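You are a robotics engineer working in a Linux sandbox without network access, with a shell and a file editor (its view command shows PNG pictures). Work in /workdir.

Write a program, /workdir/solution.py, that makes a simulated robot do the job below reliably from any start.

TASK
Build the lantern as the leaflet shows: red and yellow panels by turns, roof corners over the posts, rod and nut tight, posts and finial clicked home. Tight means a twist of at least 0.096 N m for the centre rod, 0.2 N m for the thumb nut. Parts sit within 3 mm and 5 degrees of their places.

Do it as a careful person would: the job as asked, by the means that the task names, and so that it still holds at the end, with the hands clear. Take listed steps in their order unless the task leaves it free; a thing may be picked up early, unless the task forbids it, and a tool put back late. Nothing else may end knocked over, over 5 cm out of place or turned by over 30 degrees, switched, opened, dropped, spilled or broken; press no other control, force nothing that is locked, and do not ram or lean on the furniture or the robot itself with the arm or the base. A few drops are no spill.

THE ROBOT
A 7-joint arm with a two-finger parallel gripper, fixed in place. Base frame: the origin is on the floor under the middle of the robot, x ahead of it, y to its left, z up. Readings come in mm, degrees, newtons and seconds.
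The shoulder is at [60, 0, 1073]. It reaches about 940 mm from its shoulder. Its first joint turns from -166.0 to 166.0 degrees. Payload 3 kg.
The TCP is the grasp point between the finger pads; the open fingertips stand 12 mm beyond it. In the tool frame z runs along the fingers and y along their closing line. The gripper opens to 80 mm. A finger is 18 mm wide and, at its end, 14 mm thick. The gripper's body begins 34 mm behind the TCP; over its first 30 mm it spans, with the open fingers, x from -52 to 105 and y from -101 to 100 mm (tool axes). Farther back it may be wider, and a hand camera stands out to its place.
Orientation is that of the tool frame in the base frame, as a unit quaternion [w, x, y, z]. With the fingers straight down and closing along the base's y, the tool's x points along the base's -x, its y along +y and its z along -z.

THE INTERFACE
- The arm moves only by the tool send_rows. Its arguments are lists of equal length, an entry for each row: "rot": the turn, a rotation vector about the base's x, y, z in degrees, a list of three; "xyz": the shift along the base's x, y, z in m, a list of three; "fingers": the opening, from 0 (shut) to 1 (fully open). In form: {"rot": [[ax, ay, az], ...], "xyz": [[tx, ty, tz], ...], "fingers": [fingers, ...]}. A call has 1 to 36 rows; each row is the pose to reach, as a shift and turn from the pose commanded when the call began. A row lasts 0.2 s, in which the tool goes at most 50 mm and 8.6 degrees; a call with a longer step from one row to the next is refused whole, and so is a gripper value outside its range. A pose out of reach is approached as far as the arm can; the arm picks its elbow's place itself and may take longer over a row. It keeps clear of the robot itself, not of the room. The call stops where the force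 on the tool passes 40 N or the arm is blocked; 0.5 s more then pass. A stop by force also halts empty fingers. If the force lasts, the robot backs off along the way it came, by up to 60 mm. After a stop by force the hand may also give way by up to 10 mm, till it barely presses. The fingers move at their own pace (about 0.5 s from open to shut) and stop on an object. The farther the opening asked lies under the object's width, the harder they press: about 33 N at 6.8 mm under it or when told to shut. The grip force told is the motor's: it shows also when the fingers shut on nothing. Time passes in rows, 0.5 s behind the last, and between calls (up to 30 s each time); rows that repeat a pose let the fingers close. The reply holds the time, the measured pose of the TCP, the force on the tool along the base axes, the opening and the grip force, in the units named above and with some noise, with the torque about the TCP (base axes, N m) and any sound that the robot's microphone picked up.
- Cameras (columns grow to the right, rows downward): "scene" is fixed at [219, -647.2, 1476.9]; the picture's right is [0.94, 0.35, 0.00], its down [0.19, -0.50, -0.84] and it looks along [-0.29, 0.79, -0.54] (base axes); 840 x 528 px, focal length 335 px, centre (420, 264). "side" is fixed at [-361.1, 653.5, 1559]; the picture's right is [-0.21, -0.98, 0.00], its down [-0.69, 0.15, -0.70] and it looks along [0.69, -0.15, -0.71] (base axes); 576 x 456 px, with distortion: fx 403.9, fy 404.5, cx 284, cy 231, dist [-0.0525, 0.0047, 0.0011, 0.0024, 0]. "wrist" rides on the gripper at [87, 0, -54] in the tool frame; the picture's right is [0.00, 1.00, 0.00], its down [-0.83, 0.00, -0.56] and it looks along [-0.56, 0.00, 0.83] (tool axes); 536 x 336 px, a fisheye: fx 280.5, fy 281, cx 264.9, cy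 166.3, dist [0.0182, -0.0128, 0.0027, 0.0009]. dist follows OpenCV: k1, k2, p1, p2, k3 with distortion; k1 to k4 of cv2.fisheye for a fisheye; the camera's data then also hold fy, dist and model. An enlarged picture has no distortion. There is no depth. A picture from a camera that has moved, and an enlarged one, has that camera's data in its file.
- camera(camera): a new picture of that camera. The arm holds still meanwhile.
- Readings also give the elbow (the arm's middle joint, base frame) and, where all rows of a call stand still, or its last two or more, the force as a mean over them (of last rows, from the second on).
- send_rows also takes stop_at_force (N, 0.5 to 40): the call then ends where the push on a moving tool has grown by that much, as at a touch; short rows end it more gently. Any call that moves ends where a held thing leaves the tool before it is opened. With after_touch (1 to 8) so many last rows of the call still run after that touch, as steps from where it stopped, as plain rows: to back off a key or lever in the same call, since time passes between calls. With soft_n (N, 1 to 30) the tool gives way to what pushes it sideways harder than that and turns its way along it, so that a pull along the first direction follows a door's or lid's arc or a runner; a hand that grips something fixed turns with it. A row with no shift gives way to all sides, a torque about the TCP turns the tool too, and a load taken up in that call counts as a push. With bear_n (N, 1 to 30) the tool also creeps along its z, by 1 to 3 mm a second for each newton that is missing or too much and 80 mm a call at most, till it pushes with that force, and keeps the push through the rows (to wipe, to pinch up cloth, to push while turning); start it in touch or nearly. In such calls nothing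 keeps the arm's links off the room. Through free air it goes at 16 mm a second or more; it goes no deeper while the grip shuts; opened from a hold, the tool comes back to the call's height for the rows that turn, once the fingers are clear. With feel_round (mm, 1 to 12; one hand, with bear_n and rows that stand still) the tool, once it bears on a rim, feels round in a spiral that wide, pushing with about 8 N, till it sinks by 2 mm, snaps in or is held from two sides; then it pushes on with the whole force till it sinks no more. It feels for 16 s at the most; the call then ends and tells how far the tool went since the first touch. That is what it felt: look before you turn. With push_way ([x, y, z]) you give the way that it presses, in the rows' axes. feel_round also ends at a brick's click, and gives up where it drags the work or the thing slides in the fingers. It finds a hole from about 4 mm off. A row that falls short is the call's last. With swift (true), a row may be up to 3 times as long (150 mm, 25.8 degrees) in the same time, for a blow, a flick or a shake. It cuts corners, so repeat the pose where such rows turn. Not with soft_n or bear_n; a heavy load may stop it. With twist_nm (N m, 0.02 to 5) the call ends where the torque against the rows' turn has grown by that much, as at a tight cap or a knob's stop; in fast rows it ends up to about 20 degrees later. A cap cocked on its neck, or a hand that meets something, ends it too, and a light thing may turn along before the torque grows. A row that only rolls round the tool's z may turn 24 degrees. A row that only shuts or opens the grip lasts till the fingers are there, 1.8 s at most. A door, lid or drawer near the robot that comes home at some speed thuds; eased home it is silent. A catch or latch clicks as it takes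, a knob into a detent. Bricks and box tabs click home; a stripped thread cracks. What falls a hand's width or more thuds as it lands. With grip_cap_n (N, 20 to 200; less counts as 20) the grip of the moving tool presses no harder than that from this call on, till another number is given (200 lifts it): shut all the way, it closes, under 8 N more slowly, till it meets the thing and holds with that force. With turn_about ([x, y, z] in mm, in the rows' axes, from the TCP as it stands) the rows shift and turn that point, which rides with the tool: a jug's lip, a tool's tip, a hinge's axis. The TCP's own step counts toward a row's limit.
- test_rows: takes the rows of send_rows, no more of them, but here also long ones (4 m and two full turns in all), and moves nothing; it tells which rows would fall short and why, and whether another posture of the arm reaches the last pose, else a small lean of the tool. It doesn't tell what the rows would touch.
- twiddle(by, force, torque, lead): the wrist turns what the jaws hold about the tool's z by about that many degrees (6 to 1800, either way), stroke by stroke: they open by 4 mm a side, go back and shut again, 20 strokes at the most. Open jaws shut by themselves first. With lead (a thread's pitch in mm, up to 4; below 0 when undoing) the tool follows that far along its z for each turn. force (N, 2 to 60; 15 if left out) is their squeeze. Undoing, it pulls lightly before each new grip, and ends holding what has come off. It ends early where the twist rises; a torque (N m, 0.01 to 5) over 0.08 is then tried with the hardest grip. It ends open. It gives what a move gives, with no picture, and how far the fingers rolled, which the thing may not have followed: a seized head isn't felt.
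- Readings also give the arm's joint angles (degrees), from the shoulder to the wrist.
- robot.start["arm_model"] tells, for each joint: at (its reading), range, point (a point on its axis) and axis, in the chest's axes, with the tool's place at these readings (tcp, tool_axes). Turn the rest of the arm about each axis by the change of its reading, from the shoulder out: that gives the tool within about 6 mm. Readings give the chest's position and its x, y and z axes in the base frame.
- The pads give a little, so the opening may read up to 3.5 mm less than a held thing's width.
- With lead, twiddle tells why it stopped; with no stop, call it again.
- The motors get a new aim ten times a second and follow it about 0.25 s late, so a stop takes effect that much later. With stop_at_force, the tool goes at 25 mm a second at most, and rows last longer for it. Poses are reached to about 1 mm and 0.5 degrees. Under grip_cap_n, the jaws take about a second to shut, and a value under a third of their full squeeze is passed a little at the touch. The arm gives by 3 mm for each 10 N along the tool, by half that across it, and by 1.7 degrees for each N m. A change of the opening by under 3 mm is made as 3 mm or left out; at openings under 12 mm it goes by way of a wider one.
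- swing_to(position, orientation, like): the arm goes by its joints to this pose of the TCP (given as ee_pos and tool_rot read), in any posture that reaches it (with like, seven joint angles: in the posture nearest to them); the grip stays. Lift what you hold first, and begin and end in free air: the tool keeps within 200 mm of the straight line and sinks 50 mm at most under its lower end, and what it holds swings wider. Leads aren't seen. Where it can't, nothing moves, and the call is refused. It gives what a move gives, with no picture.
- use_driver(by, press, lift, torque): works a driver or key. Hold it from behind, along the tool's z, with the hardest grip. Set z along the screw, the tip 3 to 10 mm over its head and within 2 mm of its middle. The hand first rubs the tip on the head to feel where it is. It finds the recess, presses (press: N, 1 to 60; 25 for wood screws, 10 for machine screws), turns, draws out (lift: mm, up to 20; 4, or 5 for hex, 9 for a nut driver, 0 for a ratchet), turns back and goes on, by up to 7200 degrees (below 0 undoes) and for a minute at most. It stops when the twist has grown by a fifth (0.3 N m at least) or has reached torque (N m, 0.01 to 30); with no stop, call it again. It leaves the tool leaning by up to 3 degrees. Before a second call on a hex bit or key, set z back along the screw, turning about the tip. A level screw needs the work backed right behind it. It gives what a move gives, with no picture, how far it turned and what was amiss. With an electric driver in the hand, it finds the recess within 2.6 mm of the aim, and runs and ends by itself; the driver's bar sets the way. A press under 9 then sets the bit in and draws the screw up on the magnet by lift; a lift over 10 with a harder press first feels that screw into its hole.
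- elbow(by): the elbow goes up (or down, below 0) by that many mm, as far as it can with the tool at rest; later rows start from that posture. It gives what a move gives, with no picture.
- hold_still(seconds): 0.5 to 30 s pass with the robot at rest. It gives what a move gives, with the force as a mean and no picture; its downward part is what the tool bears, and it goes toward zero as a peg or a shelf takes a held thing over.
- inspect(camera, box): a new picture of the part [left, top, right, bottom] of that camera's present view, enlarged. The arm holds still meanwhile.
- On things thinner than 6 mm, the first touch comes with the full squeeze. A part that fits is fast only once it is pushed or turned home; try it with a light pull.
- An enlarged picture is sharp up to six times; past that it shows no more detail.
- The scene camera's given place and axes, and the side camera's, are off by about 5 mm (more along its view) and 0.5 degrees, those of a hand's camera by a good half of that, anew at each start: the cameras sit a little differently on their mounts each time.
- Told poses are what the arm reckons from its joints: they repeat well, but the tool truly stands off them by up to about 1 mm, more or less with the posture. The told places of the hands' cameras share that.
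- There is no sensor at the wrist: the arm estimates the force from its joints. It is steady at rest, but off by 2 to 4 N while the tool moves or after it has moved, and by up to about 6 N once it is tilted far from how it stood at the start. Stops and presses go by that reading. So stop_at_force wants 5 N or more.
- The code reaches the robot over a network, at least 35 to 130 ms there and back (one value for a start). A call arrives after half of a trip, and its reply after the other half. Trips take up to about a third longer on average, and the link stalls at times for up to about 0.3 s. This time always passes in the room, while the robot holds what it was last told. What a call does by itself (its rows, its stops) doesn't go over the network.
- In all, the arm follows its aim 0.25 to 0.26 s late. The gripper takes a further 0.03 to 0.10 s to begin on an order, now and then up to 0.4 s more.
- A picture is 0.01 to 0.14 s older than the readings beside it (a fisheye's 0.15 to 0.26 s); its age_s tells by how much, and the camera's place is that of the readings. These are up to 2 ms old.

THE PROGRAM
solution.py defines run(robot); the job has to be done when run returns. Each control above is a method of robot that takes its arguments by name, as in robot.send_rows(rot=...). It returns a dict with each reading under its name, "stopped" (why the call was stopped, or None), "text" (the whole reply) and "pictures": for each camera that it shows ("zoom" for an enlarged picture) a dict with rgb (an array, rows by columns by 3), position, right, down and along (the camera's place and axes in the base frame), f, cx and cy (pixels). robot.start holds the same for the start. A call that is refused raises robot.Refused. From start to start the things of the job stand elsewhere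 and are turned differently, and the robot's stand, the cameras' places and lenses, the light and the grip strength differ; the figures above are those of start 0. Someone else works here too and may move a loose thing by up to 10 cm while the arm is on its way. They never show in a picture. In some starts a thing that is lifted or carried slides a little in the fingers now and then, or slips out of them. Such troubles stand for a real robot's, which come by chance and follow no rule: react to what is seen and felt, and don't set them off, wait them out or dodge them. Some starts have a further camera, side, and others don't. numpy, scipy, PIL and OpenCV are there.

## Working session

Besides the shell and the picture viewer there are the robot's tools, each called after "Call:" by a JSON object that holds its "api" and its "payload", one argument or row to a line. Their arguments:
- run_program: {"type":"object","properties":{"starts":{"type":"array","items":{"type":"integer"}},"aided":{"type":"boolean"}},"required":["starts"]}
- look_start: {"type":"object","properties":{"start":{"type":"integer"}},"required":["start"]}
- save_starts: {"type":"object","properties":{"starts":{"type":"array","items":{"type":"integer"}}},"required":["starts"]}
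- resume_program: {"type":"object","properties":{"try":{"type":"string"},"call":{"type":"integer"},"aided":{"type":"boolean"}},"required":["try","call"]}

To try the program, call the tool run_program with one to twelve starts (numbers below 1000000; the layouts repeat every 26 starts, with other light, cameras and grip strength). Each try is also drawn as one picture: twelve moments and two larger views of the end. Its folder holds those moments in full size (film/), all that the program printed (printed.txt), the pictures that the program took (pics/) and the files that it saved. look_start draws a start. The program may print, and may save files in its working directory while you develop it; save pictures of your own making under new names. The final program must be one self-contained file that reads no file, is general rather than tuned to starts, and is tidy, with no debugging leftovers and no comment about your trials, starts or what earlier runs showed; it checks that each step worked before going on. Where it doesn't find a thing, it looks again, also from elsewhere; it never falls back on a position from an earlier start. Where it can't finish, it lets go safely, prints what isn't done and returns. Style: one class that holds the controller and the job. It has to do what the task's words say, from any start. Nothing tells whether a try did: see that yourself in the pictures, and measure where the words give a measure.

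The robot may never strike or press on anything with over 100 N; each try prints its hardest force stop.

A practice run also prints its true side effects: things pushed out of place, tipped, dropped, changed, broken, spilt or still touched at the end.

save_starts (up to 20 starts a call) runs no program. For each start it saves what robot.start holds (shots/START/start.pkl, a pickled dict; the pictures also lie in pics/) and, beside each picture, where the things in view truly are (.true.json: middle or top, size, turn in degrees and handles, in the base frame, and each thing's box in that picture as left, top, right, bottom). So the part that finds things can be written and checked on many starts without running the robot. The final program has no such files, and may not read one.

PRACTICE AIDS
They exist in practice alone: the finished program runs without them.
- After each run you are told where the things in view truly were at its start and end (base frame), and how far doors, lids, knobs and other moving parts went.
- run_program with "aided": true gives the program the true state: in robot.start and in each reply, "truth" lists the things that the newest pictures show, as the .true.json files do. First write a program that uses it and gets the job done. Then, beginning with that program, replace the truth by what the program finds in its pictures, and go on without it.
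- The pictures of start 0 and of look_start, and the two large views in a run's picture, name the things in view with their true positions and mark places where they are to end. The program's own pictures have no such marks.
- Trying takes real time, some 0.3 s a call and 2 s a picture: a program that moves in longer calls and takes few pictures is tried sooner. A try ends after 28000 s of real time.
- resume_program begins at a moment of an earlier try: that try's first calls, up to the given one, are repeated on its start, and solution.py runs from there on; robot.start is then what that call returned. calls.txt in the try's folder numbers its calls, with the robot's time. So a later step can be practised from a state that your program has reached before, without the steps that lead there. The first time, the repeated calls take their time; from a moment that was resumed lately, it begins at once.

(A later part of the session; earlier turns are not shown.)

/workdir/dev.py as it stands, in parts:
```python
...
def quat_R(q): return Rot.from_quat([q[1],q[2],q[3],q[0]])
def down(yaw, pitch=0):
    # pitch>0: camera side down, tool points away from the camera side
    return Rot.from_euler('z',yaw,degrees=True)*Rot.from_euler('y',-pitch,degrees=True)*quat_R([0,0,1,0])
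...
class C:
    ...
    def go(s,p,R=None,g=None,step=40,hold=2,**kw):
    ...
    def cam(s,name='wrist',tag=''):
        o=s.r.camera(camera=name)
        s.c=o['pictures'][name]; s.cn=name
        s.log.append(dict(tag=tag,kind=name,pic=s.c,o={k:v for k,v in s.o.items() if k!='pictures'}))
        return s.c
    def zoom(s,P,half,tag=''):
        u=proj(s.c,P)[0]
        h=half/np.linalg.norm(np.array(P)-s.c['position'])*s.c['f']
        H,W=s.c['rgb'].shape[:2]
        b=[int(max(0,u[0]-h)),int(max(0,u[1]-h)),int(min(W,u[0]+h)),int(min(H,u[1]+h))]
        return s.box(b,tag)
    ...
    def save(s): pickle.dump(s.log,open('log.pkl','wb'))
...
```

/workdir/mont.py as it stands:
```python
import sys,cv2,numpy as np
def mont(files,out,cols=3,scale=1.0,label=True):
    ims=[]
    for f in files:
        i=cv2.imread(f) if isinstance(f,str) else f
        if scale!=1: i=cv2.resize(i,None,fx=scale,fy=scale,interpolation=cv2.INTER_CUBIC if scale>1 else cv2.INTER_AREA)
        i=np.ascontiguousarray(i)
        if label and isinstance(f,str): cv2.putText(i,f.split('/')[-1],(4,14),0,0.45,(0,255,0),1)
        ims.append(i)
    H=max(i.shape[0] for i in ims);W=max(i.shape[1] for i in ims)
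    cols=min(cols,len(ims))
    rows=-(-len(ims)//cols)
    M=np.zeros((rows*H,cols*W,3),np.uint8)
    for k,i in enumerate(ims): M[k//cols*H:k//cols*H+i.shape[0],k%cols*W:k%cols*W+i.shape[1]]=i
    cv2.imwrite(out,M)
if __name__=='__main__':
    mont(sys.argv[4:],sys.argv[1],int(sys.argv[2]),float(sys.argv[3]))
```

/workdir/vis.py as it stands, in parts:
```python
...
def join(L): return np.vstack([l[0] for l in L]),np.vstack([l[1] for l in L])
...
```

View /workdir/v/a.png

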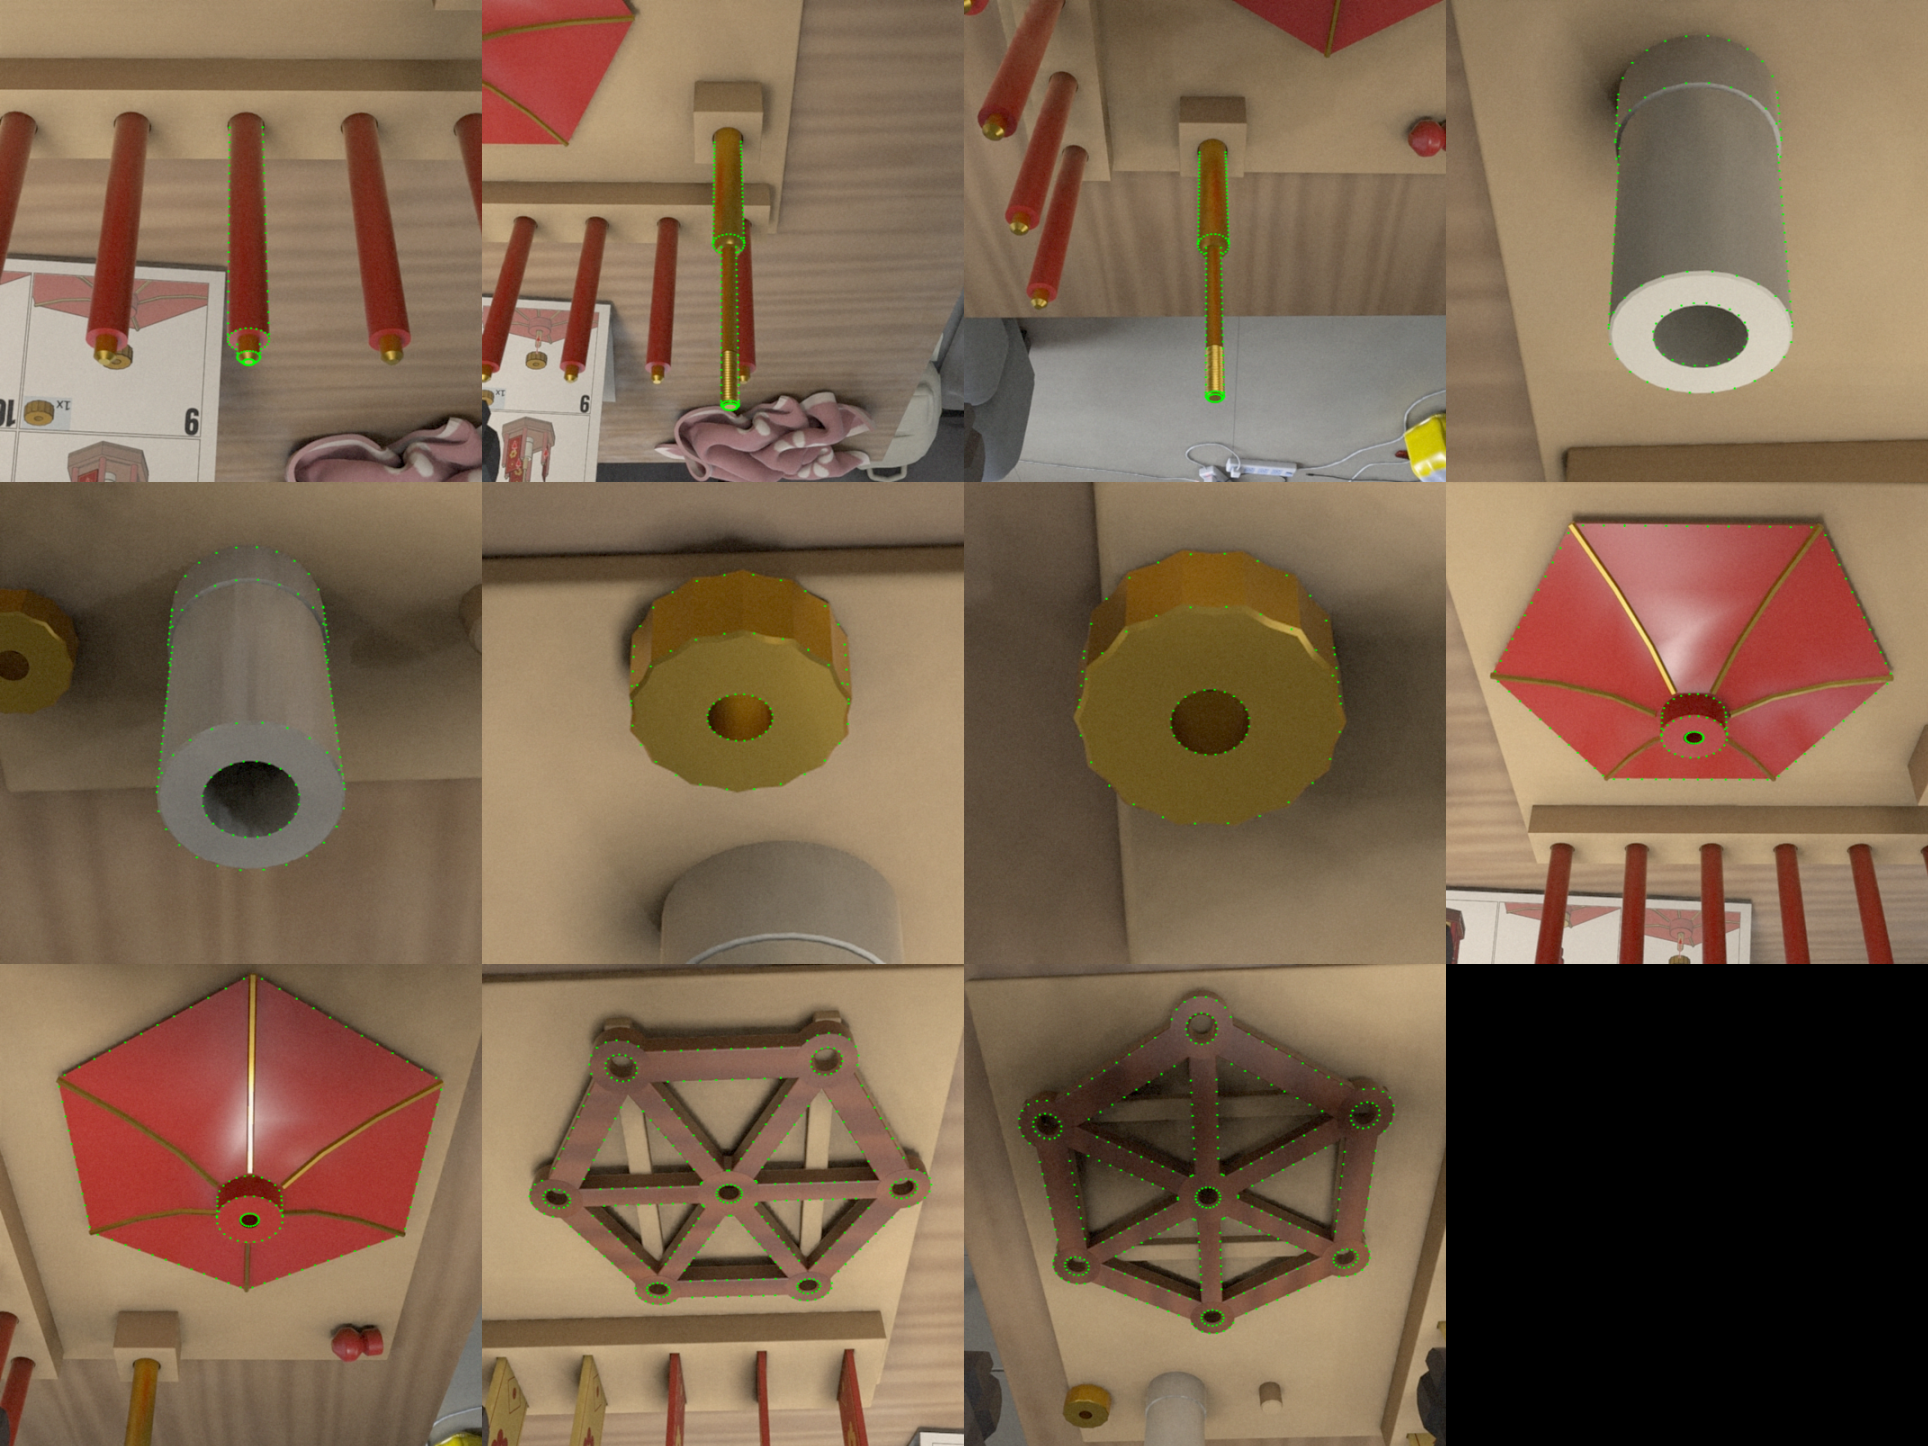

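```bash
cd /workdir
cat > solution.py <<'EOF'
import sys; sys.path.insert(0,'/workdir')
from dev import *
def err(c):
    return np.round(c.o['ee_pos']-c.p,2), np.round((quat_R(c.o['tool_rot'])*c.R.inv()).as_rotvec(degrees=True),2)
def run(robot):
    c=C(robot)
    B=np.array([443.7,512.7,774.])
    c.go([400,400,1100],down(45))
    c.go(B+[0,0,230],down(45)); print(err(c))
    for d in ([.3,0,0],)*5+([-.3,0,0],)*5+([0,.3,0],)*3+([0,0,.3],)*3+([0,0,-.3],)*3:
        c.go(c.p+d,hold=0); print('   ',c.o['ee_pos'],err(c))
    for d in ([.15,0,0],)*4+([-.15,0,0],)*4:
        c.go(c.p,Rot.from_rotvec(d,degrees=True)*c.R,hold=0); print('   ',c.o['tool_rot'],err(c))
    Rd=np.array([136.8,793,748.])
    c.go(Rd+[-30,-80,260],down(80),g=0.4)
    c.go(Rd+[0,-10,222],down(80))
    c.go(Rd+[0,0,215],down(80))
    c.go(Rd+[0,0,185],down(80),step=10); print(err(c))
    c.cam(); c.zoom(Rd+[0,0,100],110)
    c.go(c.p,g=0,hold=4)
    c.go(c.p+[0,0,30],step=8); print(err(c))
    c.go(c.p+[0,-40,10],step=15)
    c.go(B+[0,0,185+50],down(45)); print(err(c))
    c.cam(); c.zoom(B+[0,0,130],110); c.zoom(B+[0,0,30],40)
    c.cam('side'); c.zoom(B+[0,0,120],140)
    c.save()
EOF
```

```text
(no output)
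```

Call:
{"api": "run_program", "payload": {
  "starts": [0]
}}

```text
start 0: the program ran to its end; ended at 40 s after 44 calls; force stops 0; side effects: nl stem is still touched; picture: runs/007_start0/film.png
truly, at the start (base frame, mm): lantern base middle [444.0, 513.0, 763.0], turned -124.0 degrees; red panel middle [595.0, 412.0, 814.0], turned -133.0 degrees; yellow panel middle [704.0, 309.0, 814.0], turned -133.0 degrees; red panel middle [632.0, 378.0, 814.0], turned -133.0 degrees; yellow panel middle [741.0, 274.0, 814.0], turned -133.0 degrees; red panel middle [668.0, 343.0, 814.0], turned -133.0 degrees; yellow panel middle [777.0, 240.0, 814.0], turned -133.0 degrees; tube lamp middle [638.0, 130.0, 785.0], turned 79.0 degrees; spoked top frame middle [539.0, 258.0, 760.0], turned -43.0 degrees; lantern roof middle [198.0, 636.0, 772.0], turned -46.0 degrees; centre rod middle [137.0, 793.0, 848.0], turned 44.0 degrees; thumb nut middle [602.0, 85.0, 754.0], turned 56.0 degrees; roof finial middle [34.0, 696.0, 759.0], turned -135.0 degrees; corner post middle [191.0, 859.0, 820.0], turned 44.0 degrees; corner post middle [226.0, 823.0, 820.0], turned 44.0 degrees; corner post middle [260.0, 787.0, 820.0], turned 44.0 degrees
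truly, at the end (base frame, mm): lantern base middle [444.0, 513.0, 763.0], turned -124.0 degrees; red panel middle [595.0, 412.0, 814.0], turned -133.0 degrees; yellow panel middle [704.0, 309.0, 814.0], turned -133.0 degrees; red panel middle [632.0, 378.0, 814.0], turned -133.0 degrees; yellow panel middle [741.0, 274.0, 814.0], turned -133.0 degrees; red panel middle [668.0, 343.0, 814.0], turned -133.0 degrees; yellow panel middle [777.0, 240.0, 814.0], turned -133.0 degrees; tube lamp middle [638.0, 130.0, 785.0], turned 79.0 degrees; spoked top frame middle [539.0, 258.0, 760.0], turned -43.0 degrees; lantern roof middle [198.0, 636.0, 772.0], turned -46.0 degrees; centre rod middle [444.0, 513.0, 925.0], turned 9.0 degrees; thumb nut middle [602.0, 85.0, 754.0], turned 56.0 degrees; roof finial middle [31.0, 699.0, 759.0], turned 158.0 degrees; corner post middle [191.0, 859.0, 820.0], turned 44.0 degrees; corner post middle [226.0, 823.0, 820.0], turned 44.0 degrees; corner post middle [260.0, 787.0, 820.0], turned 44.0 degrees
, -0.384, 0.924, 0.005] (array([-0.3, -0.1, -0.5]), array([0.08, 0.22, 0.13]))
go [ 443.7  513.6 1004. ] [-0.3 -0.3 -0.6] None [-2.3, -2.1, 1.4] 79.9 0.1 [41.9, 19.8, 12.5, 102.7, -4.4, 57.8, 10.9]
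    [0.0, -0.384, 0.924, 0.005] (array([-0.3, -0.3, -0.6]), array([-0.07,  0.22,  0.14]))
go [ 443.7  513.6 1004. ] [-0.3 -0.3 -0.6] None [-2.2, -2.1, 1.4] 79.9 0.1 [41.9, 19.8, 12.5, 102.7, -4.4, 57.8, 10.9]
    [0.0, -0.384, 0.924, 0.005] (array([-0.3, -0.3, -0.6]), array([0.08, 0.22, 0.13]))
go [ 443.7  513.6 1004. ] [-0.3 -0.3 -0.6] None [-2.2, -2.0, 1.3] 79.9 0.0 [41.9, 19.8, 12.5, 102.7, -4.4, 57.8, 10.9]
    [0.0, -0.384, 0.924, 0.005] (array([-0.3, -0.3, -0.6]), array([0.23, 0.22, 0.13]))
go [ 443.7  513.6 1004. ] [-0.3 -0.3 -0.7] None [-2.2, -2.0, 1.8] 79.9 0.0 [42.1, 19.9, 12.4, 102.4, -4.9, 58.3, 11.3]
    [0.0, -0.383, 0.924, 0.0] (array([-0.3, -0.3, -0.7]), array([-0.15, -0.  ,  0.03]))
go [ 443.7  513.6 1004. ] [-0.3 -0.2 -0.6] None [-2.1, -2.1, 1.8] 79.9 0.0 [42.1, 19.9, 12.4, 102.4, -4.9, 58.2, 11.3]
    [0.0, -0.383, 0.924, 0.0] (array([-0.3, -0.2, -0.6]), array([-0.  , -0.  ,  0.03]))
go [ 106.8  713.  1008. ] [-0.4 -0.5 -0.1] None [-1.6, -0.8, 1.2] 31.7 0.0 [67.2, 35.3, 25.5, 80.6, -15.6, 67.4, 14.4]
go [136.8 783.  970. ] [-0.3  0.  -0.1] None [-4.6, 1.4, -1.0] 31.7 0.0 [73.9, 56.6, 22.0, 48.6, -18.6, 77.3, 10.5]
go [136.8 793.  963. ] [ 0.2  0.2 -0.4] None [-3.6, -1.2, -0.8] 31.7 0.1 [76.1, 62.0, 21.2, 39.4, -18.8, 80.6, 9.5]
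go [136.8 793.  933. ] [ 0.1 -0.3 -0.4] None [-2.7, -1.0, 1.1] 31.7 0.0 [75.3, 62.0, 21.1, 44.0, -19.0, 76.2, 10.1]
(array([ 0.1, -0.3, -0.4]), array([0.25, 0.06, 0.02]))
zoom  [76, 0, 452, 336] 1.03 times; it has an f, cx and cy of its own
go [136.8 793.  933. ] [ 0.  -0.3 -0.3] None [-2.7, -0.9, 1.1] 7.6 33.2 [75.3, 62.0, 21.1, 44.0, -19.0, 76.2, 10.1]
go [136.8 793.  963. ] [-0.2  0.  -0.1] None [-3.1, 0.5, -0.1] 7.6 33.3 [76.1, 61.8, 21.0, 39.6, -18.6, 80.5, 9.5]
(array([-0.2,  0. , -0.1]), array([0.25, 0.06, 0.02]))
go [136.8 753.  973. ] [-0.3 -0.4 -0.6] None [-3.9, 2.4, -0.7] 7.6 33.1 [69.6, 46.6, 23.0, 66.4, -17.5, 70.0, 11.8]
go [ 443.7  512.7 1009. ] [-0.3 -0.5  0. ] None [-3.5, -0.4, 0.8] 7.6 33.1 [40.2, 19.5, 14.4, 102.3, -5.6, 58.8, 11.5]
(array([-0.3, -0.5,  0. ]), array([ 0.04, -0.11,  0.28]))
zoom  [96, 0, 434, 310] 1.20 times; it has an f, cx and cy of its own
zoom  [224, 49, 306, 131] 5.98 times; it has an f, cx and cy of its own
zoom  [217, 134, 324, 241] 4.23 times; it has an f, cx and cy of its own
```

```bash
cd /workdir; grep -v '^go' runs/007_start0/printed.txt | head -24 | cut -c1-100; cat > show.py <<'EOF'
import sys,pickle
from mont import mont
import numpy as np
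run=sys.argv[1]; cols=int(sys.argv[2]); sc=float(sys.argv[3]); sel=sys.argv[4] if len(sys.argv)>4 else ':'
L=pickle.load(open(f'runs/{run}/log.pkl','rb'))
Z=[(np.clip((e['pic']['rgb'][:,:,::-1]/255.)**0.75*255,0,255)).astype(np.uint8) for e in L if e['kind']=='zoom']
print(len(Z))
Z=eval('Z['+sel+']')
mont(Z,'v/a.png',cols,sc)
EOF
python3 show.py 007_start0 4 0.9
```

```text
(array([ 0. , -0.2, -0.5]), array([0.  , 0.  , 0.03]))
    [443.8, 512.4, 1003.7] (array([-0.2, -0.3, -0.3]), array([0.  , 0.  , 0.03]))
    [443.8, 512.4, 1003.7] (array([-0.5, -0.3, -0.3]), array([0.  , 0.  , 0.03]))
    [444.6, 512.8, 1003.2] (array([ 0. ,  0.1, -0.8]), array([0.  , 0.  , 0.03]))
    [444.6, 512.8, 1003.3] (array([-0.3,  0.1, -0.7]), array([0.  , 0.  , 0.03]))
    [444.6, 512.8, 1003.4] (array([-0.6,  0.1, -0.6]), array([0.  , 0.  , 0.03]))
    [444.6, 512.8, 1003.3] (array([-0.3,  0.1, -0.7]), array([0.  , 0.  , 0.03]))
    [444.6, 512.8, 1003.3] (array([ 0. ,  0.1, -0.7]), array([0.  , 0.  , 0.03]))
    [444.6, 512.8, 1003.3] (array([ 0.3,  0.1, -0.7]), array([0.  , 0.  , 0.03]))
    [443.9, 512.4, 1003.4] (array([-0.1, -0.3, -0.6]), array([0.  , 0.  , 0.03]))
    [444.0, 512.4, 1003.3] (array([ 0.3, -0.3, -0.7]), array([0.  , 0.  , 0.03]))
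    [443.9, 512.4, 1003.3] (array([ 0.2, -0.6, -0.7]), array([0.  , 0.  , 0.03]))
    [443.4, 513.3, 1003.5] (array([-0.3,  0. , -0.5]), array([0.  , 0.  , 0.03]))
    [443.4, 513.3, 1003.5] (array([-0.3, -0.3, -0.5]), array([0.  , 0.  , 0.03]))
    [443.4, 513.6, 1004.5] (array([-0.3,  0. ,  0.2]), array([0.  , 0.  , 0.03]))
    [443.4, 513.5, 1004.4] (array([-0.3, -0.1, -0.2]), array([0.  , 0.  , 0.03]))
    [443.4, 513.5, 1004.4] (array([-0.3, -0.1, -0.5]), array([0.  , 0.  , 0.03]))
    [443.4, 513.5, 1004.4] (array([-0.3, -0.1, -0.2]), array([0.  , 0.  , 0.03]))
    [443.4, 513.5, 1004.4] (array([-0.3, -0.1,  0.1]), array([0.  , 0.  , 0.03]))
    [443.4, 513.5, 1004.4] (array([-0.3, -0.1,  0.4]), array([0.  , 0.  , 0.03]))
    [0.0, -0.383, 0.924, 0.0] (array([-0.3, -0.1,  0.4]), array([-0.15, -0.  ,  0.03]))
    [0.0, -0.383, 0.924, 0.0] (array([-0.3, -0.1,  0.4]), array([-0.3 , -0.  ,  0.03]))
    [0.0, -0.384, 0.924, 0.005] (array([-0.3, -0.1, -0.5]), array([0.08, 0.22, 0.13]))
    [0.0, -0.384, 0.924, 0.005] (array([-0.3, -0.3, -0.6]), array([-0.07,  0.22,  0.14]))
4
```

View /workdir/v/a.png

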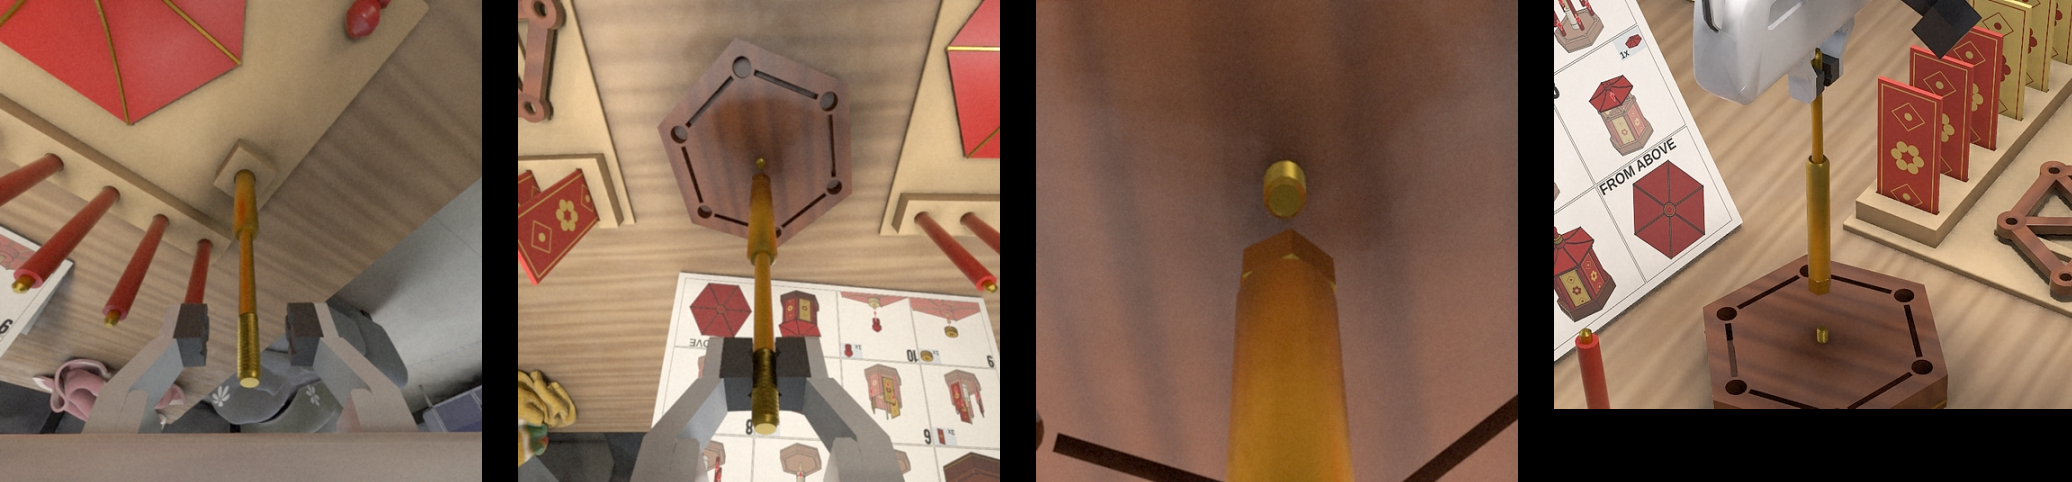

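```bash
cd /workdir; cat > solution.py <<'EOF'
import sys; sys.path.insert(0,'/workdir')
from dev import *
def run(robot):
    c=C(robot); c.g=0
    B=np.array([443.7,512.7,774.])
    c.p=B+[0,0,235]; c.R=down(45)
    c.go(B+[0,0,185+16],step=15)
    for z in (12,10,8,6):
        c.go(B+[0,0,185+z],step=2)
    c.cam('side'); c.zoom(B+[0,0,20],40)
    for k in range(6):
        o=robot.twiddle(by=720,lead=1.25,torque=0.13,force=20); print(o['text'].replace('\n',' | ')); c.o=o
        c.cam('side'); c.zoom(B+[0,0,20],40)
    c.save()
EOF
```

```text
(no output)
```

Call:
{"api": "resume_program", "payload": {
  "try": "007_start0",
  "call": 44
}}

```text
start 0: the program ran to its end; ended at 259 s after 25 calls; force stops 0; side effects: none; picture: runs/008_start0/film.png
truly, at the start (base frame, mm): lantern base middle [444.0, 513.0, 763.0], turned -124.0 degrees; red panel middle [595.0, 412.0, 814.0], turned -133.0 degrees; yellow panel middle [704.0, 309.0, 814.0], turned -133.0 degrees; red panel middle [632.0, 378.0, 814.0], turned -133.0 degrees; yellow panel middle [741.0, 274.0, 814.0], turned -133.0 degrees; red panel middle [668.0, 343.0, 814.0], turned -133.0 degrees; yellow panel middle [777.0, 240.0, 814.0], turned -133.0 degrees; tube lamp middle [638.0, 130.0, 785.0], turned 79.0 degrees; spoked top frame middle [539.0, 258.0, 760.0], turned -43.0 degrees; lantern roof middle [198.0, 636.0, 772.0], turned -46.0 degrees; centre rod middle [137.0, 793.0, 848.0], turned 44.0 degrees; thumb nut middle [602.0, 85.0, 754.0], turned 56.0 degrees; roof finial middle [34.0, 696.0, 759.0], turned -135.0 degrees; corner post middle [191.0, 859.0, 820.0], turned 44.0 degrees; corner post middle [226.0, 823.0, 820.0], turned 44.0 degrees; corner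 post middle [260.0, 787.0, 820.0], turned 44.0 degrees
truly, at the end (base frame, mm): lantern base middle [447.0, 514.0, 763.0], turned -126.0 degrees; red panel middle [595.0, 412.0, 814.0], turned -133.0 degrees; yellow panel middle [704.0, 309.0, 814.0], turned -133.0 degrees; red panel middle [632.0, 378.0, 814.0], turned -133.0 degrees; yellow panel middle [741.0, 274.0, 814.0], turned -133.0 degrees; red panel middle [668.0, 343.0, 814.0], turned -133.0 degrees; yellow panel middle [777.0, 240.0, 814.0], turned -133.0 degrees; tube lamp middle [638.0, 130.0, 785.0], turned 79.0 degrees; spoked top frame middle [539.0, 258.0, 760.0], turned -43.0 degrees; lantern roof middle [198.0, 636.0, 772.0], turned -46.0 degrees; centre rod middle [447.0, 514.0, 874.0], turned -9.0 degrees; thumb nut middle [602.0, 85.0, 754.0], turned 56.0 degrees; roof finial middle [31.0, 699.0, 759.0], turned 158.0 degrees; corner post middle [191.0, 859.0, 820.0], turned 44.0 degrees; corner post middle [226.0, 823.0, 820.0], turned 44.0 degrees; corner post middle [260.0, 787.0, 820.0], turned 44.0 degrees
 chest position: [-0.0, -0.0, 1073.0] | chest axes: [[1.0, 0.0, 0.0], [0.0, 1.0, 0.0], [0.0, 0.0, 1.0]] | fingers rolled: 720.0 | strokes: 6
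zoom  [257, 201, 286, 230] 14.90 times; it has an f, cx and cy of its own
t: 187.9 | ee_pos: [444.0, 513.2, 958.2] | tool_rot: [0.007, -0.353, 0.936, -0.004] | ft_force: [-2.1, -0.6, 0.4] | mean force: [-2.08, -0.71, 0.58] | torque: [-0.02, -0.25, 0.31] | gripper_width: 14.6 | grip_force: 0.0 | joint angles: [36.3, 23.6, 18.8, 105.0, -10.4, 52.5, 18.6] | elbow: [204.0, 139.1, 1331.0] | chest position: [-0.0, -0.0, 1073.0] | chest axes: [[1.0, 0.0, 0.0], [0.0, 1.0, 0.0], [0.0, 0.0, 1.0]] | fingers rolled: 720.0 | strokes: 6
zoom  [257, 201, 286, 230] 14.90 times; it has an f, cx and cy of its own
t: 235.1 | ee_pos: [447.0, 513.6, 958.5] | tool_rot: [0.002, 0.873, -0.488, 0.003] | ft_force: [-2.8, -0.7, 1.2] | mean force: [-2.74, -0.63, 1.1] | torque: [0.01, -0.45, 0.2] | gripper_width: 14.6 | grip_force: 0.0 | joint angles: [25.2, 26.4, 31.2, 103.7, -16.8, 54.6, -57.9] | elbow: [225.9, 125.9, 1325.0] | chest position: [-0.0, -0.0, 1073.0] | chest axes: [[1.0, 0.0, 0.0], [0.0, 1.0, 0.0], [0.0, 0.0, 1.0]] | fingers rolled: 454.0 | strokes: 6 | stopped: the twist at the wrist rose to the torque asked for
zoom  [257, 201, 286, 230] 14.90 times; it has an f, cx and cy of its own
t: 248.6 | ee_pos: [447.8, 514.6, 958.3] | tool_rot: [0.0, -0.484, 0.875, 0.0] | ft_force: [-2.4, -0.9, 0.6] | mean force: [-2.24, -0.87, 0.74] | torque: [0.05, -0.36, 0.17] | gripper_width: 14.6 | grip_force: 0.0 | joint angles: [33.9, 24.7, 21.3, 103.7, -10.9, 53.6, 2.0] | elbow: [211.0, 136.9, 1328.1] | chest position: [-0.0, -0.0, 1073.0] | chest axes: [[1.0, 0.0, 0.0], [0.0, 1.0, 0.0], [0.0, 0.0, 1.0]] | fingers rolled: 64.0 | strokes: 3 | stopped: the twist at the wrist rose to the torque asked for
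zoom  [257, 201, 286, 230] 14.90 times; it has an f, cx and cy of its own
t: 259.3 | ee_pos: [447.9, 514.7, 958.2] | tool_rot: [0.0, -0.449, 0.894, 0.0] | ft_force: [-2.1, -1.5, 0.7] | mean force: [-1.95, -1.43, 0.87] | torque: [0.11, -0.31, 0.39] | gripper_width: 14.6 | grip_force: 0.0 | joint angles: [34.5, 24.6, 20.6, 103.6, -10.5, 53.6, 6.4] | elbow: [210.1, 138.0, 1328.1] | chest position: [-0.0, -0.0, 1073.0] | chest axes: [[1.0, 0.0, 0.0], [0.0, 1.0, 0.0], [0.0, 0.0, 1.0]] | fingers rolled: 2.0 | strokes: 2 | stopped: the twist at the wrist rose to the torque asked for
zoom  [257, 201, 286, 230] 14.90 times; it has an f, cx and cy of its own
```

```bash
cd /workdir; grep -v '^zoom' runs/008_start0/printed.txt | sed 's/| elbow.*1.0\]\]//' | cut -c1-420; python3 show.py 008_start0 7 0.5
```

```text
go [443.7 512.7 975. ] [-0.2 -0.3 -0.3] None [-3.0, -1.0, 0.3] 7.6 32.5 [40.4, 21.8, 14.2, 104.3, -6.4, 54.6, 12.0]
go [443.7 512.7 971. ] [-0.2 -0.1 -0.2] None [-3.6, 0.2, -0.2] 7.6 33.3 [40.4, 22.1, 14.1, 104.4, -6.5, 54.1, 12.1]
go [443.7 512.7 969. ] [-0.1  0.2  1.8] None [-3.8, 0.0, 4.1] 7.6 32.8 [40.4, 22.2, 14.1, 104.3, -6.6, 54.2, 12.1]
go [443.7 512.7 967. ] [0.  0.4 3.8] None [-3.8, 0.0, 6.0] 7.6 33.0 [40.4, 22.3, 14.1, 104.2, -6.6, 54.3, 12.1]
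go [443.7 512.7 965. ] [0.3 0.7 5.7] None [-3.7, -0.2, 8.9] 7.6 32.8 [40.5, 22.4, 14.1, 104.1, -6.6, 54.3, 12.1]
t: 93.2 | ee_pos: [444.2, 513.4, 963.2] | tool_rot: [0.002, -0.376, 0.927, -0.001] | ft_force: [-2.8, -1.3, -0.1] | mean force: [-2.75, -1.16, -0.17] | torque: [-0.21, -0.28, 0.18] | gripper_width: 14.6 | grip_force: 0.1 | joint angles: [36.9, 23.3, 18.0, 104.5, -9.0, 53.4, 14.7]  | fingers rolled: 720.0 | strokes: 6
t: 140.3 | ee_pos: [443.9, 513.2, 960.6] | tool_rot: [0.008, -0.362, 0.932, -0.003] | ft_force: [-0.2, 1.3, 0.3] | mean force: [-0.41, 1.12, 0.31] | torque: [-0.38, -0.05, 0.4] | gripper_width: 14.6 | grip_force: 0.0 | joint angles: [36.4, 23.3, 18.7, 105.1, -10.2, 52.6, 17.4]  | fingers rolled: 720.0 | strokes: 6
t: 187.9 | ee_pos: [444.0, 513.2, 958.2] | tool_rot: [0.007, -0.353, 0.936, -0.004] | ft_force: [-2.1, -0.6, 0.4] | mean force: [-2.08, -0.71, 0.58] | torque: [-0.02, -0.25, 0.31] | gripper_width: 14.6 | grip_force: 0.0 | joint angles: [36.3, 23.6, 18.8, 105.0, -10.4, 52.5, 18.6]  | fingers rolled: 720.0 | strokes: 6
t: 235.1 | ee_pos: [447.0, 513.6, 958.5] | tool_rot: [0.002, 0.873, -0.488, 0.003] | ft_force: [-2.8, -0.7, 1.2] | mean force: [-2.74, -0.63, 1.1] | torque: [0.01, -0.45, 0.2] | gripper_width: 14.6 | grip_force: 0.0 | joint angles: [25.2, 26.4, 31.2, 103.7, -16.8, 54.6, -57.9]  | fingers rolled: 454.0 | strokes: 6 | stopped: the twist at the wrist rose to the torque asked for
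t: 248.6 | ee_pos: [447.8, 514.6, 958.3] | tool_rot: [0.0, -0.484, 0.875, 0.0] | ft_force: [-2.4, -0.9, 0.6] | mean force: [-2.24, -0.87, 0.74] | torque: [0.05, -0.36, 0.17] | gripper_width: 14.6 | grip_force: 0.0 | joint angles: [33.9, 24.7, 21.3, 103.7, -10.9, 53.6, 2.0]  | fingers rolled: 64.0 | strokes: 3 | stopped: the twist at the wrist rose to the torque asked for
t: 259.3 | ee_pos: [447.9, 514.7, 958.2] | tool_rot: [0.0, -0.449, 0.894, 0.0] | ft_force: [-2.1, -1.5, 0.7] | mean force: [-1.95, -1.43, 0.87] | torque: [0.11, -0.31, 0.39] | gripper_width: 14.6 | grip_force: 0.0 | joint angles: [34.5, 24.6, 20.6, 103.6, -10.5, 53.6, 6.4]  | fingers rolled: 2.0 | strokes: 2 | stopped: the twist at the wrist rose to the torque asked for
7
```

View /workdir/v/a.png

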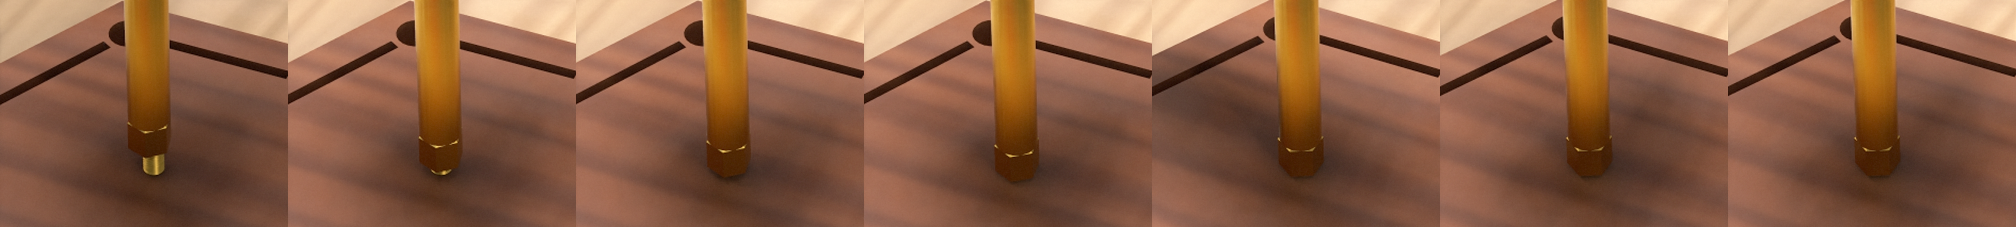

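```bash
cd /workdir; cat >> dev.py <<'EOF'
def tr(o,*names):
    return [(t['name'][-6:],t['centre'],t['yaw'],t['tilt']) for t in o.get('truth',[]) if any(n in t['name'] for n in names)]
def brief(o):
    return ' | '.join(l for l in o['text'].split('\n') if not l.startswith(('chest','elbow','joint','ft_force')))
EOF
cat > solution.py <<'EOF'
import sys; sys.path.insert(0,'/workdir')
from dev import *
def run(robot):
    c=C(robot); c.g=0
    B=np.array([443.7,512.7,774.])
    c.p=B+[0,0,235]; c.R=down(45)
    c.go(B+[0,0,185+16],step=15)
    c.cam('side')
    o=robot.send_rows(rot=[[0,0,0]]*10,xyz=[[0,0,0]]*10,fingers=[0]*10,bear_n=8,feel_round=3); print(brief(o),tr(o,'rod','base'))
    for k in range(16):
        o=robot.twiddle(by=100,lead=1.25,torque=0.13,force=40); print(brief(o)); 
        o=robot.camera(camera='side'); print('   ',tr(o,'rod','base'))
EOF
```

```text
(no output)
```

Call:
{"api": "resume_program", "payload": {
  "try": "007_start0",
  "call": 44,
  "aided": true
}}

```text
start 0: the program ran to its end; ended at 104 s after 35 calls; force stops 0; side effects: none; picture: runs/009_start0/film.png
truly, at the start (base frame, mm): lantern base middle [444.0, 513.0, 763.0], turned -124.0 degrees; red panel middle [595.0, 412.0, 814.0], turned -133.0 degrees; yellow panel middle [704.0, 309.0, 814.0], turned -133.0 degrees; red panel middle [632.0, 378.0, 814.0], turned -133.0 degrees; yellow panel middle [741.0, 274.0, 814.0], turned -133.0 degrees; red panel middle [668.0, 343.0, 814.0], turned -133.0 degrees; yellow panel middle [777.0, 240.0, 814.0], turned -133.0 degrees; tube lamp middle [638.0, 130.0, 785.0], turned 79.0 degrees; spoked top frame middle [539.0, 258.0, 760.0], turned -43.0 degrees; lantern roof middle [198.0, 636.0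, 772.0], turned -46.0 degrees; centre rod middle [137.0, 793.0, 848.0], turned 44.0 degrees; thumb nut middle [602.0, 85.0, 754.0], turned 56.0 degrees; roof finial middle [34.0, 696.0, 759.0], turned -135.0 degrees; corner post middle [191.0, 859.0, 820.0], turned 44.0 degrees; corner post middle [226.0, 823.0, 820.0], turned 44.0 degrees; corner post middle [260.0, 787.0, 820.0], turned 44.0 degrees
truly, at the end (base frame, mm): lantern base middle [444.0, 513.0, 763.0], turned -124.0 degrees; red panel middle [595.0, 412.0, 814.0], turned -133.0 degrees; yellow panel middle [704.0, 309.0, 814.0], turned -133.0 degrees; red panel middle [632.0, 378.0, 814.0], turned -133.0 degrees; yellow panel middle [741.0, 274.0, 814.0], turned -133.0 degrees; red panel middle [668.0, 343.0, 814.0], turned -133.0 degrees; yellow panel middle [777.0, 240.0, 814.0], turned -133.0 degrees; tube lamp middle [638.0, 130.0, 785.0], turned 79.0 degrees; spoked top frame middle [539.0, 258.0, 760.0], turned -43.0 degrees; lantern roof middle [198.0, 636.0, 772.0], turned -46.0 degrees; centre rod middle [273.0, 492.0, 748.0], turned 148.0 degrees; thumb nut middle [602.0, 85.0, 754.0], turned 56.0 degrees; roof finial middle [31.0, 699.0, 759.0], turned 158.0 degrees; corner post middle [191.0, 859.0, 820.0], turned 44.0 degrees; corner post middle [226.0, 823.0, 820.0], turned 44.0 degrees; corner post middle [260.0, 787.0, 820.0], turned 44.0 degrees
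, 0.001] | mean force: [-1.9, -0.65, 1.56] | torque: [-0.16, -0.29, 0.22] | gripper_width: 0.0 | grip_force: 25.3 | fingers rolled: 0.0 | strokes: 0 | stopped: the jaws are shut, and hold nothing
    [('n base', [444.0, 513.0, 763.0], -124.0, 0), ('re rod', [273.0, 492.0, 748.0], 148.0, 90)]
t: 93.3 | ee_pos: [442.6, 510.9, 969.6] | tool_rot: [-0.003, -0.044, 0.999, 0.001] | mean force: [-1.87, -0.63, 1.57] | torque: [-0.15, -0.3, 0.23] | gripper_width: 0.0 | grip_force: 25.0 | fingers rolled: 0.0 | strokes: 0 | stopped: the jaws are shut, and hold nothing
    [('n base', [444.0, 513.0, 763.0], -124.0, 0), ('re rod', [273.0, 492.0, 748.0], 148.0, 90)]
t: 95.4 | ee_pos: [442.6, 510.9, 969.6] | tool_rot: [-0.003, -0.044, 0.999, 0.001] | mean force: [-1.86, -0.62, 1.54] | torque: [-0.16, -0.29, 0.23] | gripper_width: 0.0 | grip_force: 25.2 | fingers rolled: 0.0 | strokes: 0 | stopped: the jaws are shut, and hold nothing
    [('n base', [444.0, 513.0, 763.0], -124.0, 0), ('re rod', [273.0, 492.0, 748.0], 148.0, 90)]
t: 97.5 | ee_pos: [442.6, 510.9, 969.6] | tool_rot: [-0.003, -0.044, 0.999, 0.001] | mean force: [-1.9, -0.64, 1.56] | torque: [-0.14, -0.29, 0.23] | gripper_width: 0.0 | grip_force: 25.0 | fingers rolled: 0.0 | strokes: 0 | stopped: the jaws are shut, and hold nothing
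    [('n base', [444.0, 513.0, 763.0], -124.0, 0), ('re rod', [273.0, 492.0, 748.0], 148.0, 90)]
t: 99.5 | ee_pos: [442.6, 510.9, 969.6] | tool_rot: [-0.003, -0.044, 0.999, 0.001] | mean force: [-1.93, -0.66, 1.54] | torque: [-0.14, -0.29, 0.24] | gripper_width: 0.0 | grip_force: 25.2 | fingers rolled: 0.0 | strokes: 0 | stopped: the jaws are shut, and hold nothing
    [('n base', [444.0, 513.0, 763.0], -124.0, 0), ('re rod', [273.0, 492.0, 748.0], 148.0, 90)]
t: 101.6 | ee_pos: [442.6, 510.9, 969.6] | tool_rot: [-0.003, -0.044, 0.999, 0.001] | mean force: [-1.92, -0.65, 1.53] | torque: [-0.12, -0.29, 0.24] | gripper_width: 0.0 | grip_force: 24.8 | fingers rolled: 0.0 | strokes: 0 | stopped: the jaws are shut, and hold nothing
    [('n base', [444.0, 513.0, 763.0], -124.0, 0), ('re rod', [273.0, 492.0, 748.0], 148.0, 90)]
t: 103.7 | ee_pos: [442.6, 510.9, 969.6] | tool_rot: [-0.003, -0.044, 0.999, 0.001] | mean force: [-1.91, -0.7, 1.53] | torque: [-0.14, -0.28, 0.24] | gripper_width: 0.0 | grip_force: 25.2 | fingers rolled: 0.0 | strokes: 0 | stopped: the jaws are shut, and hold nothing
    [('n base', [444.0, 513.0, 763.0], -124.0, 0), ('re rod', [273.0, 492.0, 748.0], 148.0, 90)]
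```

```bash
cd /workdir; cat runs/009_start0/printed.txt | sed 's/tool_rot[^|]*|//; s/gripper_width[^|]*| grip_force[^|]*|//; s/mean force[^|]*|//' | cut -c1-330
```

```text
go [443.7 512.7 975. ] [-0.2 -0.3 -0.2] None [-2.5, -0.8, 0.0] 7.6 32.5 [40.4, 21.8, 14.2, 104.2, -6.4, 54.6, 12.0]
t: 58.6 | ee_pos: [442.5, 511.1, 970.4] |   torque: [0.13, -0.2, 0.29] |  the tool went since the first touch: [-1.3, -2.0, -0.4] [('n base', [444.0, 513.0, 763.0], -124.0, 0), ('re rod', [444.0, 512.0, 886.0], 4.0, 1)]
t: 72.4 | ee_pos: [442.6, 510.8, 969.6] |   torque: [-0.14, -0.29, 0.23] |  fingers rolled: 100.0 | strokes: 3
    [('n base', [444.0, 513.0, 763.0], -124.0, 0), ('re rod', [282.0, 490.0, 751.0], 157.0, 91)]
t: 74.5 | ee_pos: [442.6, 510.9, 969.6] |   torque: [-0.14, -0.27, 0.23] |  fingers rolled: 0.0 | strokes: 0 | stopped: the jaws are shut, and hold nothing
    [('n base', [444.0, 513.0, 763.0], -124.0, 0), ('re rod', [273.0, 492.0, 748.0], 148.0, 90)]
t: 76.6 | ee_pos: [442.6, 510.9, 969.6] |   torque: [-0.13, -0.29, 0.23] |  fingers rolled: 0.0 | strokes: 0 | stopped: the jaws are shut, and hold nothing
    [('n base', [444.0, 513.0, 763.0], -124.0, 0), ('re rod', [273.0, 492.0, 748.0], 148.0, 90)]
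t: 78.7 | ee_pos: [442.6, 510.8, 969.6] |   torque: [-0.15, -0.29, 0.23] |  fingers rolled: 0.0 | strokes: 0 | stopped: the jaws are shut, and hold nothing
    [('n base', [444.0, 513.0, 763.0], -124.0, 0), ('re rod', [273.0, 492.0, 748.0], 148.0, 90)]
t: 80.8 | ee_pos: [442.6, 510.9, 969.6] |   torque: [-0.16, -0.27, 0.23] |  fingers rolled: 0.0 | strokes: 0 | stopped: the jaws are shut, and hold nothing
    [('n base', [444.0, 513.0, 763.0], -124.0, 0), ('re rod', [273.0, 492.0, 748.0], 148.0, 90)]
t: 82.8 | ee_pos: [442.6, 510.9, 969.6] |   torque: [-0.16, -0.29, 0.23] |  fingers rolled: 0.0 | strokes: 0 | stopped: the jaws are shut, and hold nothing
    [('n base', [444.0, 513.0, 763.0], -124.0, 0), ('re rod', [273.0, 492.0, 748.0], 148.0, 90)]
t: 84.9 | ee_pos: [442.6, 510.9, 969.6] |   torque: [-0.13, -0.28, 0.23] |  fingers rolled: 0.0 | strokes: 0 | stopped: the jaws are shut, and hold nothing
    [('n base', [444.0, 513.0, 763.0], -124.0, 0), ('re rod', [273.0, 492.0, 748.0], 148.0, 90)]
t: 87.0 | ee_pos: [442.6, 510.8, 969.6] |   torque: [-0.14, -0.28, 0.23] |  fingers rolled: 0.0 | strokes: 0 | stopped: the jaws are shut, and hold nothing
    [('n base', [444.0, 513.0, 763.0], -124.0, 0), ('re rod', [273.0, 492.0, 748.0], 148.0, 90)]
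t: 89.1 | ee_pos: [442.6, 510.8, 969.6] |   torque: [-0.14, -0.28, 0.22] |  fingers rolled: 0.0 | strokes: 0 | stopped: the jaws are shut, and hold nothing
    [('n base', [444.0, 513.0, 763.0], -124.0, 0), ('re rod', [273.0, 492.0, 748.0], 148.0, 90)]
t: 91.2 | ee_pos: [442.6, 510.9, 969.6] |   torque: [-0.16, -0.29, 0.22] |  fingers rolled: 0.0 | strokes: 0 | stopped: the jaws are shut, and hold nothing
    [('n base', [444.0, 513.0, 763.0], -124.0, 0), ('re rod', [273.0, 492.0, 748.0], 148.0, 90)]
t: 93.3 | ee_pos: [442.6, 510.9, 969.6] |   torque: [-0.15, -0.3, 0.23] |  fingers rolled: 0.0 | strokes: 0 | stopped: the jaws are shut, and hold nothing
    [('n base', [444.0, 513.0, 763.0], -124.0, 0), ('re rod', [273.0, 492.0, 748.0], 148.0, 90)]
t: 95.4 | ee_pos: [442.6, 510.9, 969.6] |   torque: [-0.16, -0.29, 0.23] |  fingers rolled: 0.0 | strokes: 0 | stopped: the jaws are shut, and hold nothing
    [('n base', [444.0, 513.0, 763.0], -124.0, 0), ('re rod', [273.0, 492.0, 748.0], 148.0, 90)]
t: 97.5 | ee_pos: [442.6, 510.9, 969.6] |   torque: [-0.14, -0.29, 0.23] |  fingers rolled: 0.0 | strokes: 0 | stopped: the jaws are shut, and hold nothing
    [('n base', [444.0, 513.0, 763.0], -124.0, 0), ('re rod', [273.0, 492.0, 748.0], 148.0, 90)]
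t: 99.5 | ee_pos: [442.6, 510.9, 969.6] |   torque: [-0.14, -0.29, 0.24] |  fingers rolled: 0.0 | strokes: 0 | stopped: the jaws are shut, and hold nothing
    [('n base', [444.0, 513.0, 763.0], -124.0, 0), ('re rod', [273.0, 492.0, 748.0], 148.0, 90)]
t: 101.6 | ee_pos: [442.6, 510.9, 969.6] |   torque: [-0.12, -0.29, 0.24] |  fingers rolled: 0.0 | strokes: 0 | stopped: the jaws are shut, and hold nothing
    [('n base', [444.0, 513.0, 763.0], -124.0, 0), ('re rod', [273.0, 492.0, 748.0], 148.0, 90)]
t: 103.7 | ee_pos: [442.6, 510.9, 969.6] |   torque: [-0.14, -0.28, 0.24] |  fingers rolled: 0.0 | strokes: 0 | stopped: the jaws are shut, and hold nothing
    [('n base', [444.0, 513.0, 763.0], -124.0, 0), ('re rod', [273.0, 492.0, 748.0], 148.0, 90)]
```

```bash
cd /workdir; cat > solution.py <<'EOF'
import sys; sys.path.insert(0,'/workdir')
from dev import *
def run(robot):
    c=C(robot); c.g=0
    B=np.array([443.7,512.7,774.])
    c.p=B+[0,0,235]; c.R=down(45)
    import builtins
    pr=print
    def go(*a,**k):
        builtins.print=lambda *a,**k:None
        o=c.go(*a,**k); builtins.print=pr; return o
    go(c.p,down(135)); go(c.p,down(225))
    go(B+[0,0,185+16],step=15)
    c.cam('side')
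    o=go(B+[0,0,185+8],step=2); 
    def show(o): print(o['ee_pos'],round(c.p[2],1),o['mean force'],o['torque'],o['joint angles'][6],o['stopped'],tr(o,'rod','base'))
    show(o)
    yaw=225
    for rep in range(5):
        for k in range(5):
            yaw-=56
            z=c.o['ee_pos'][2]
            o=go([B[0],B[1],z-3],down(yaw)); show(o)
        go([B[0],B[1],c.o['ee_pos'][2]]); go(c.p,g=0.25)
        for yaw in (40,130,225): go(c.p,down(yaw))
        go(c.p,g=0,hold=4)
EOF
```

```text
(no output)
```

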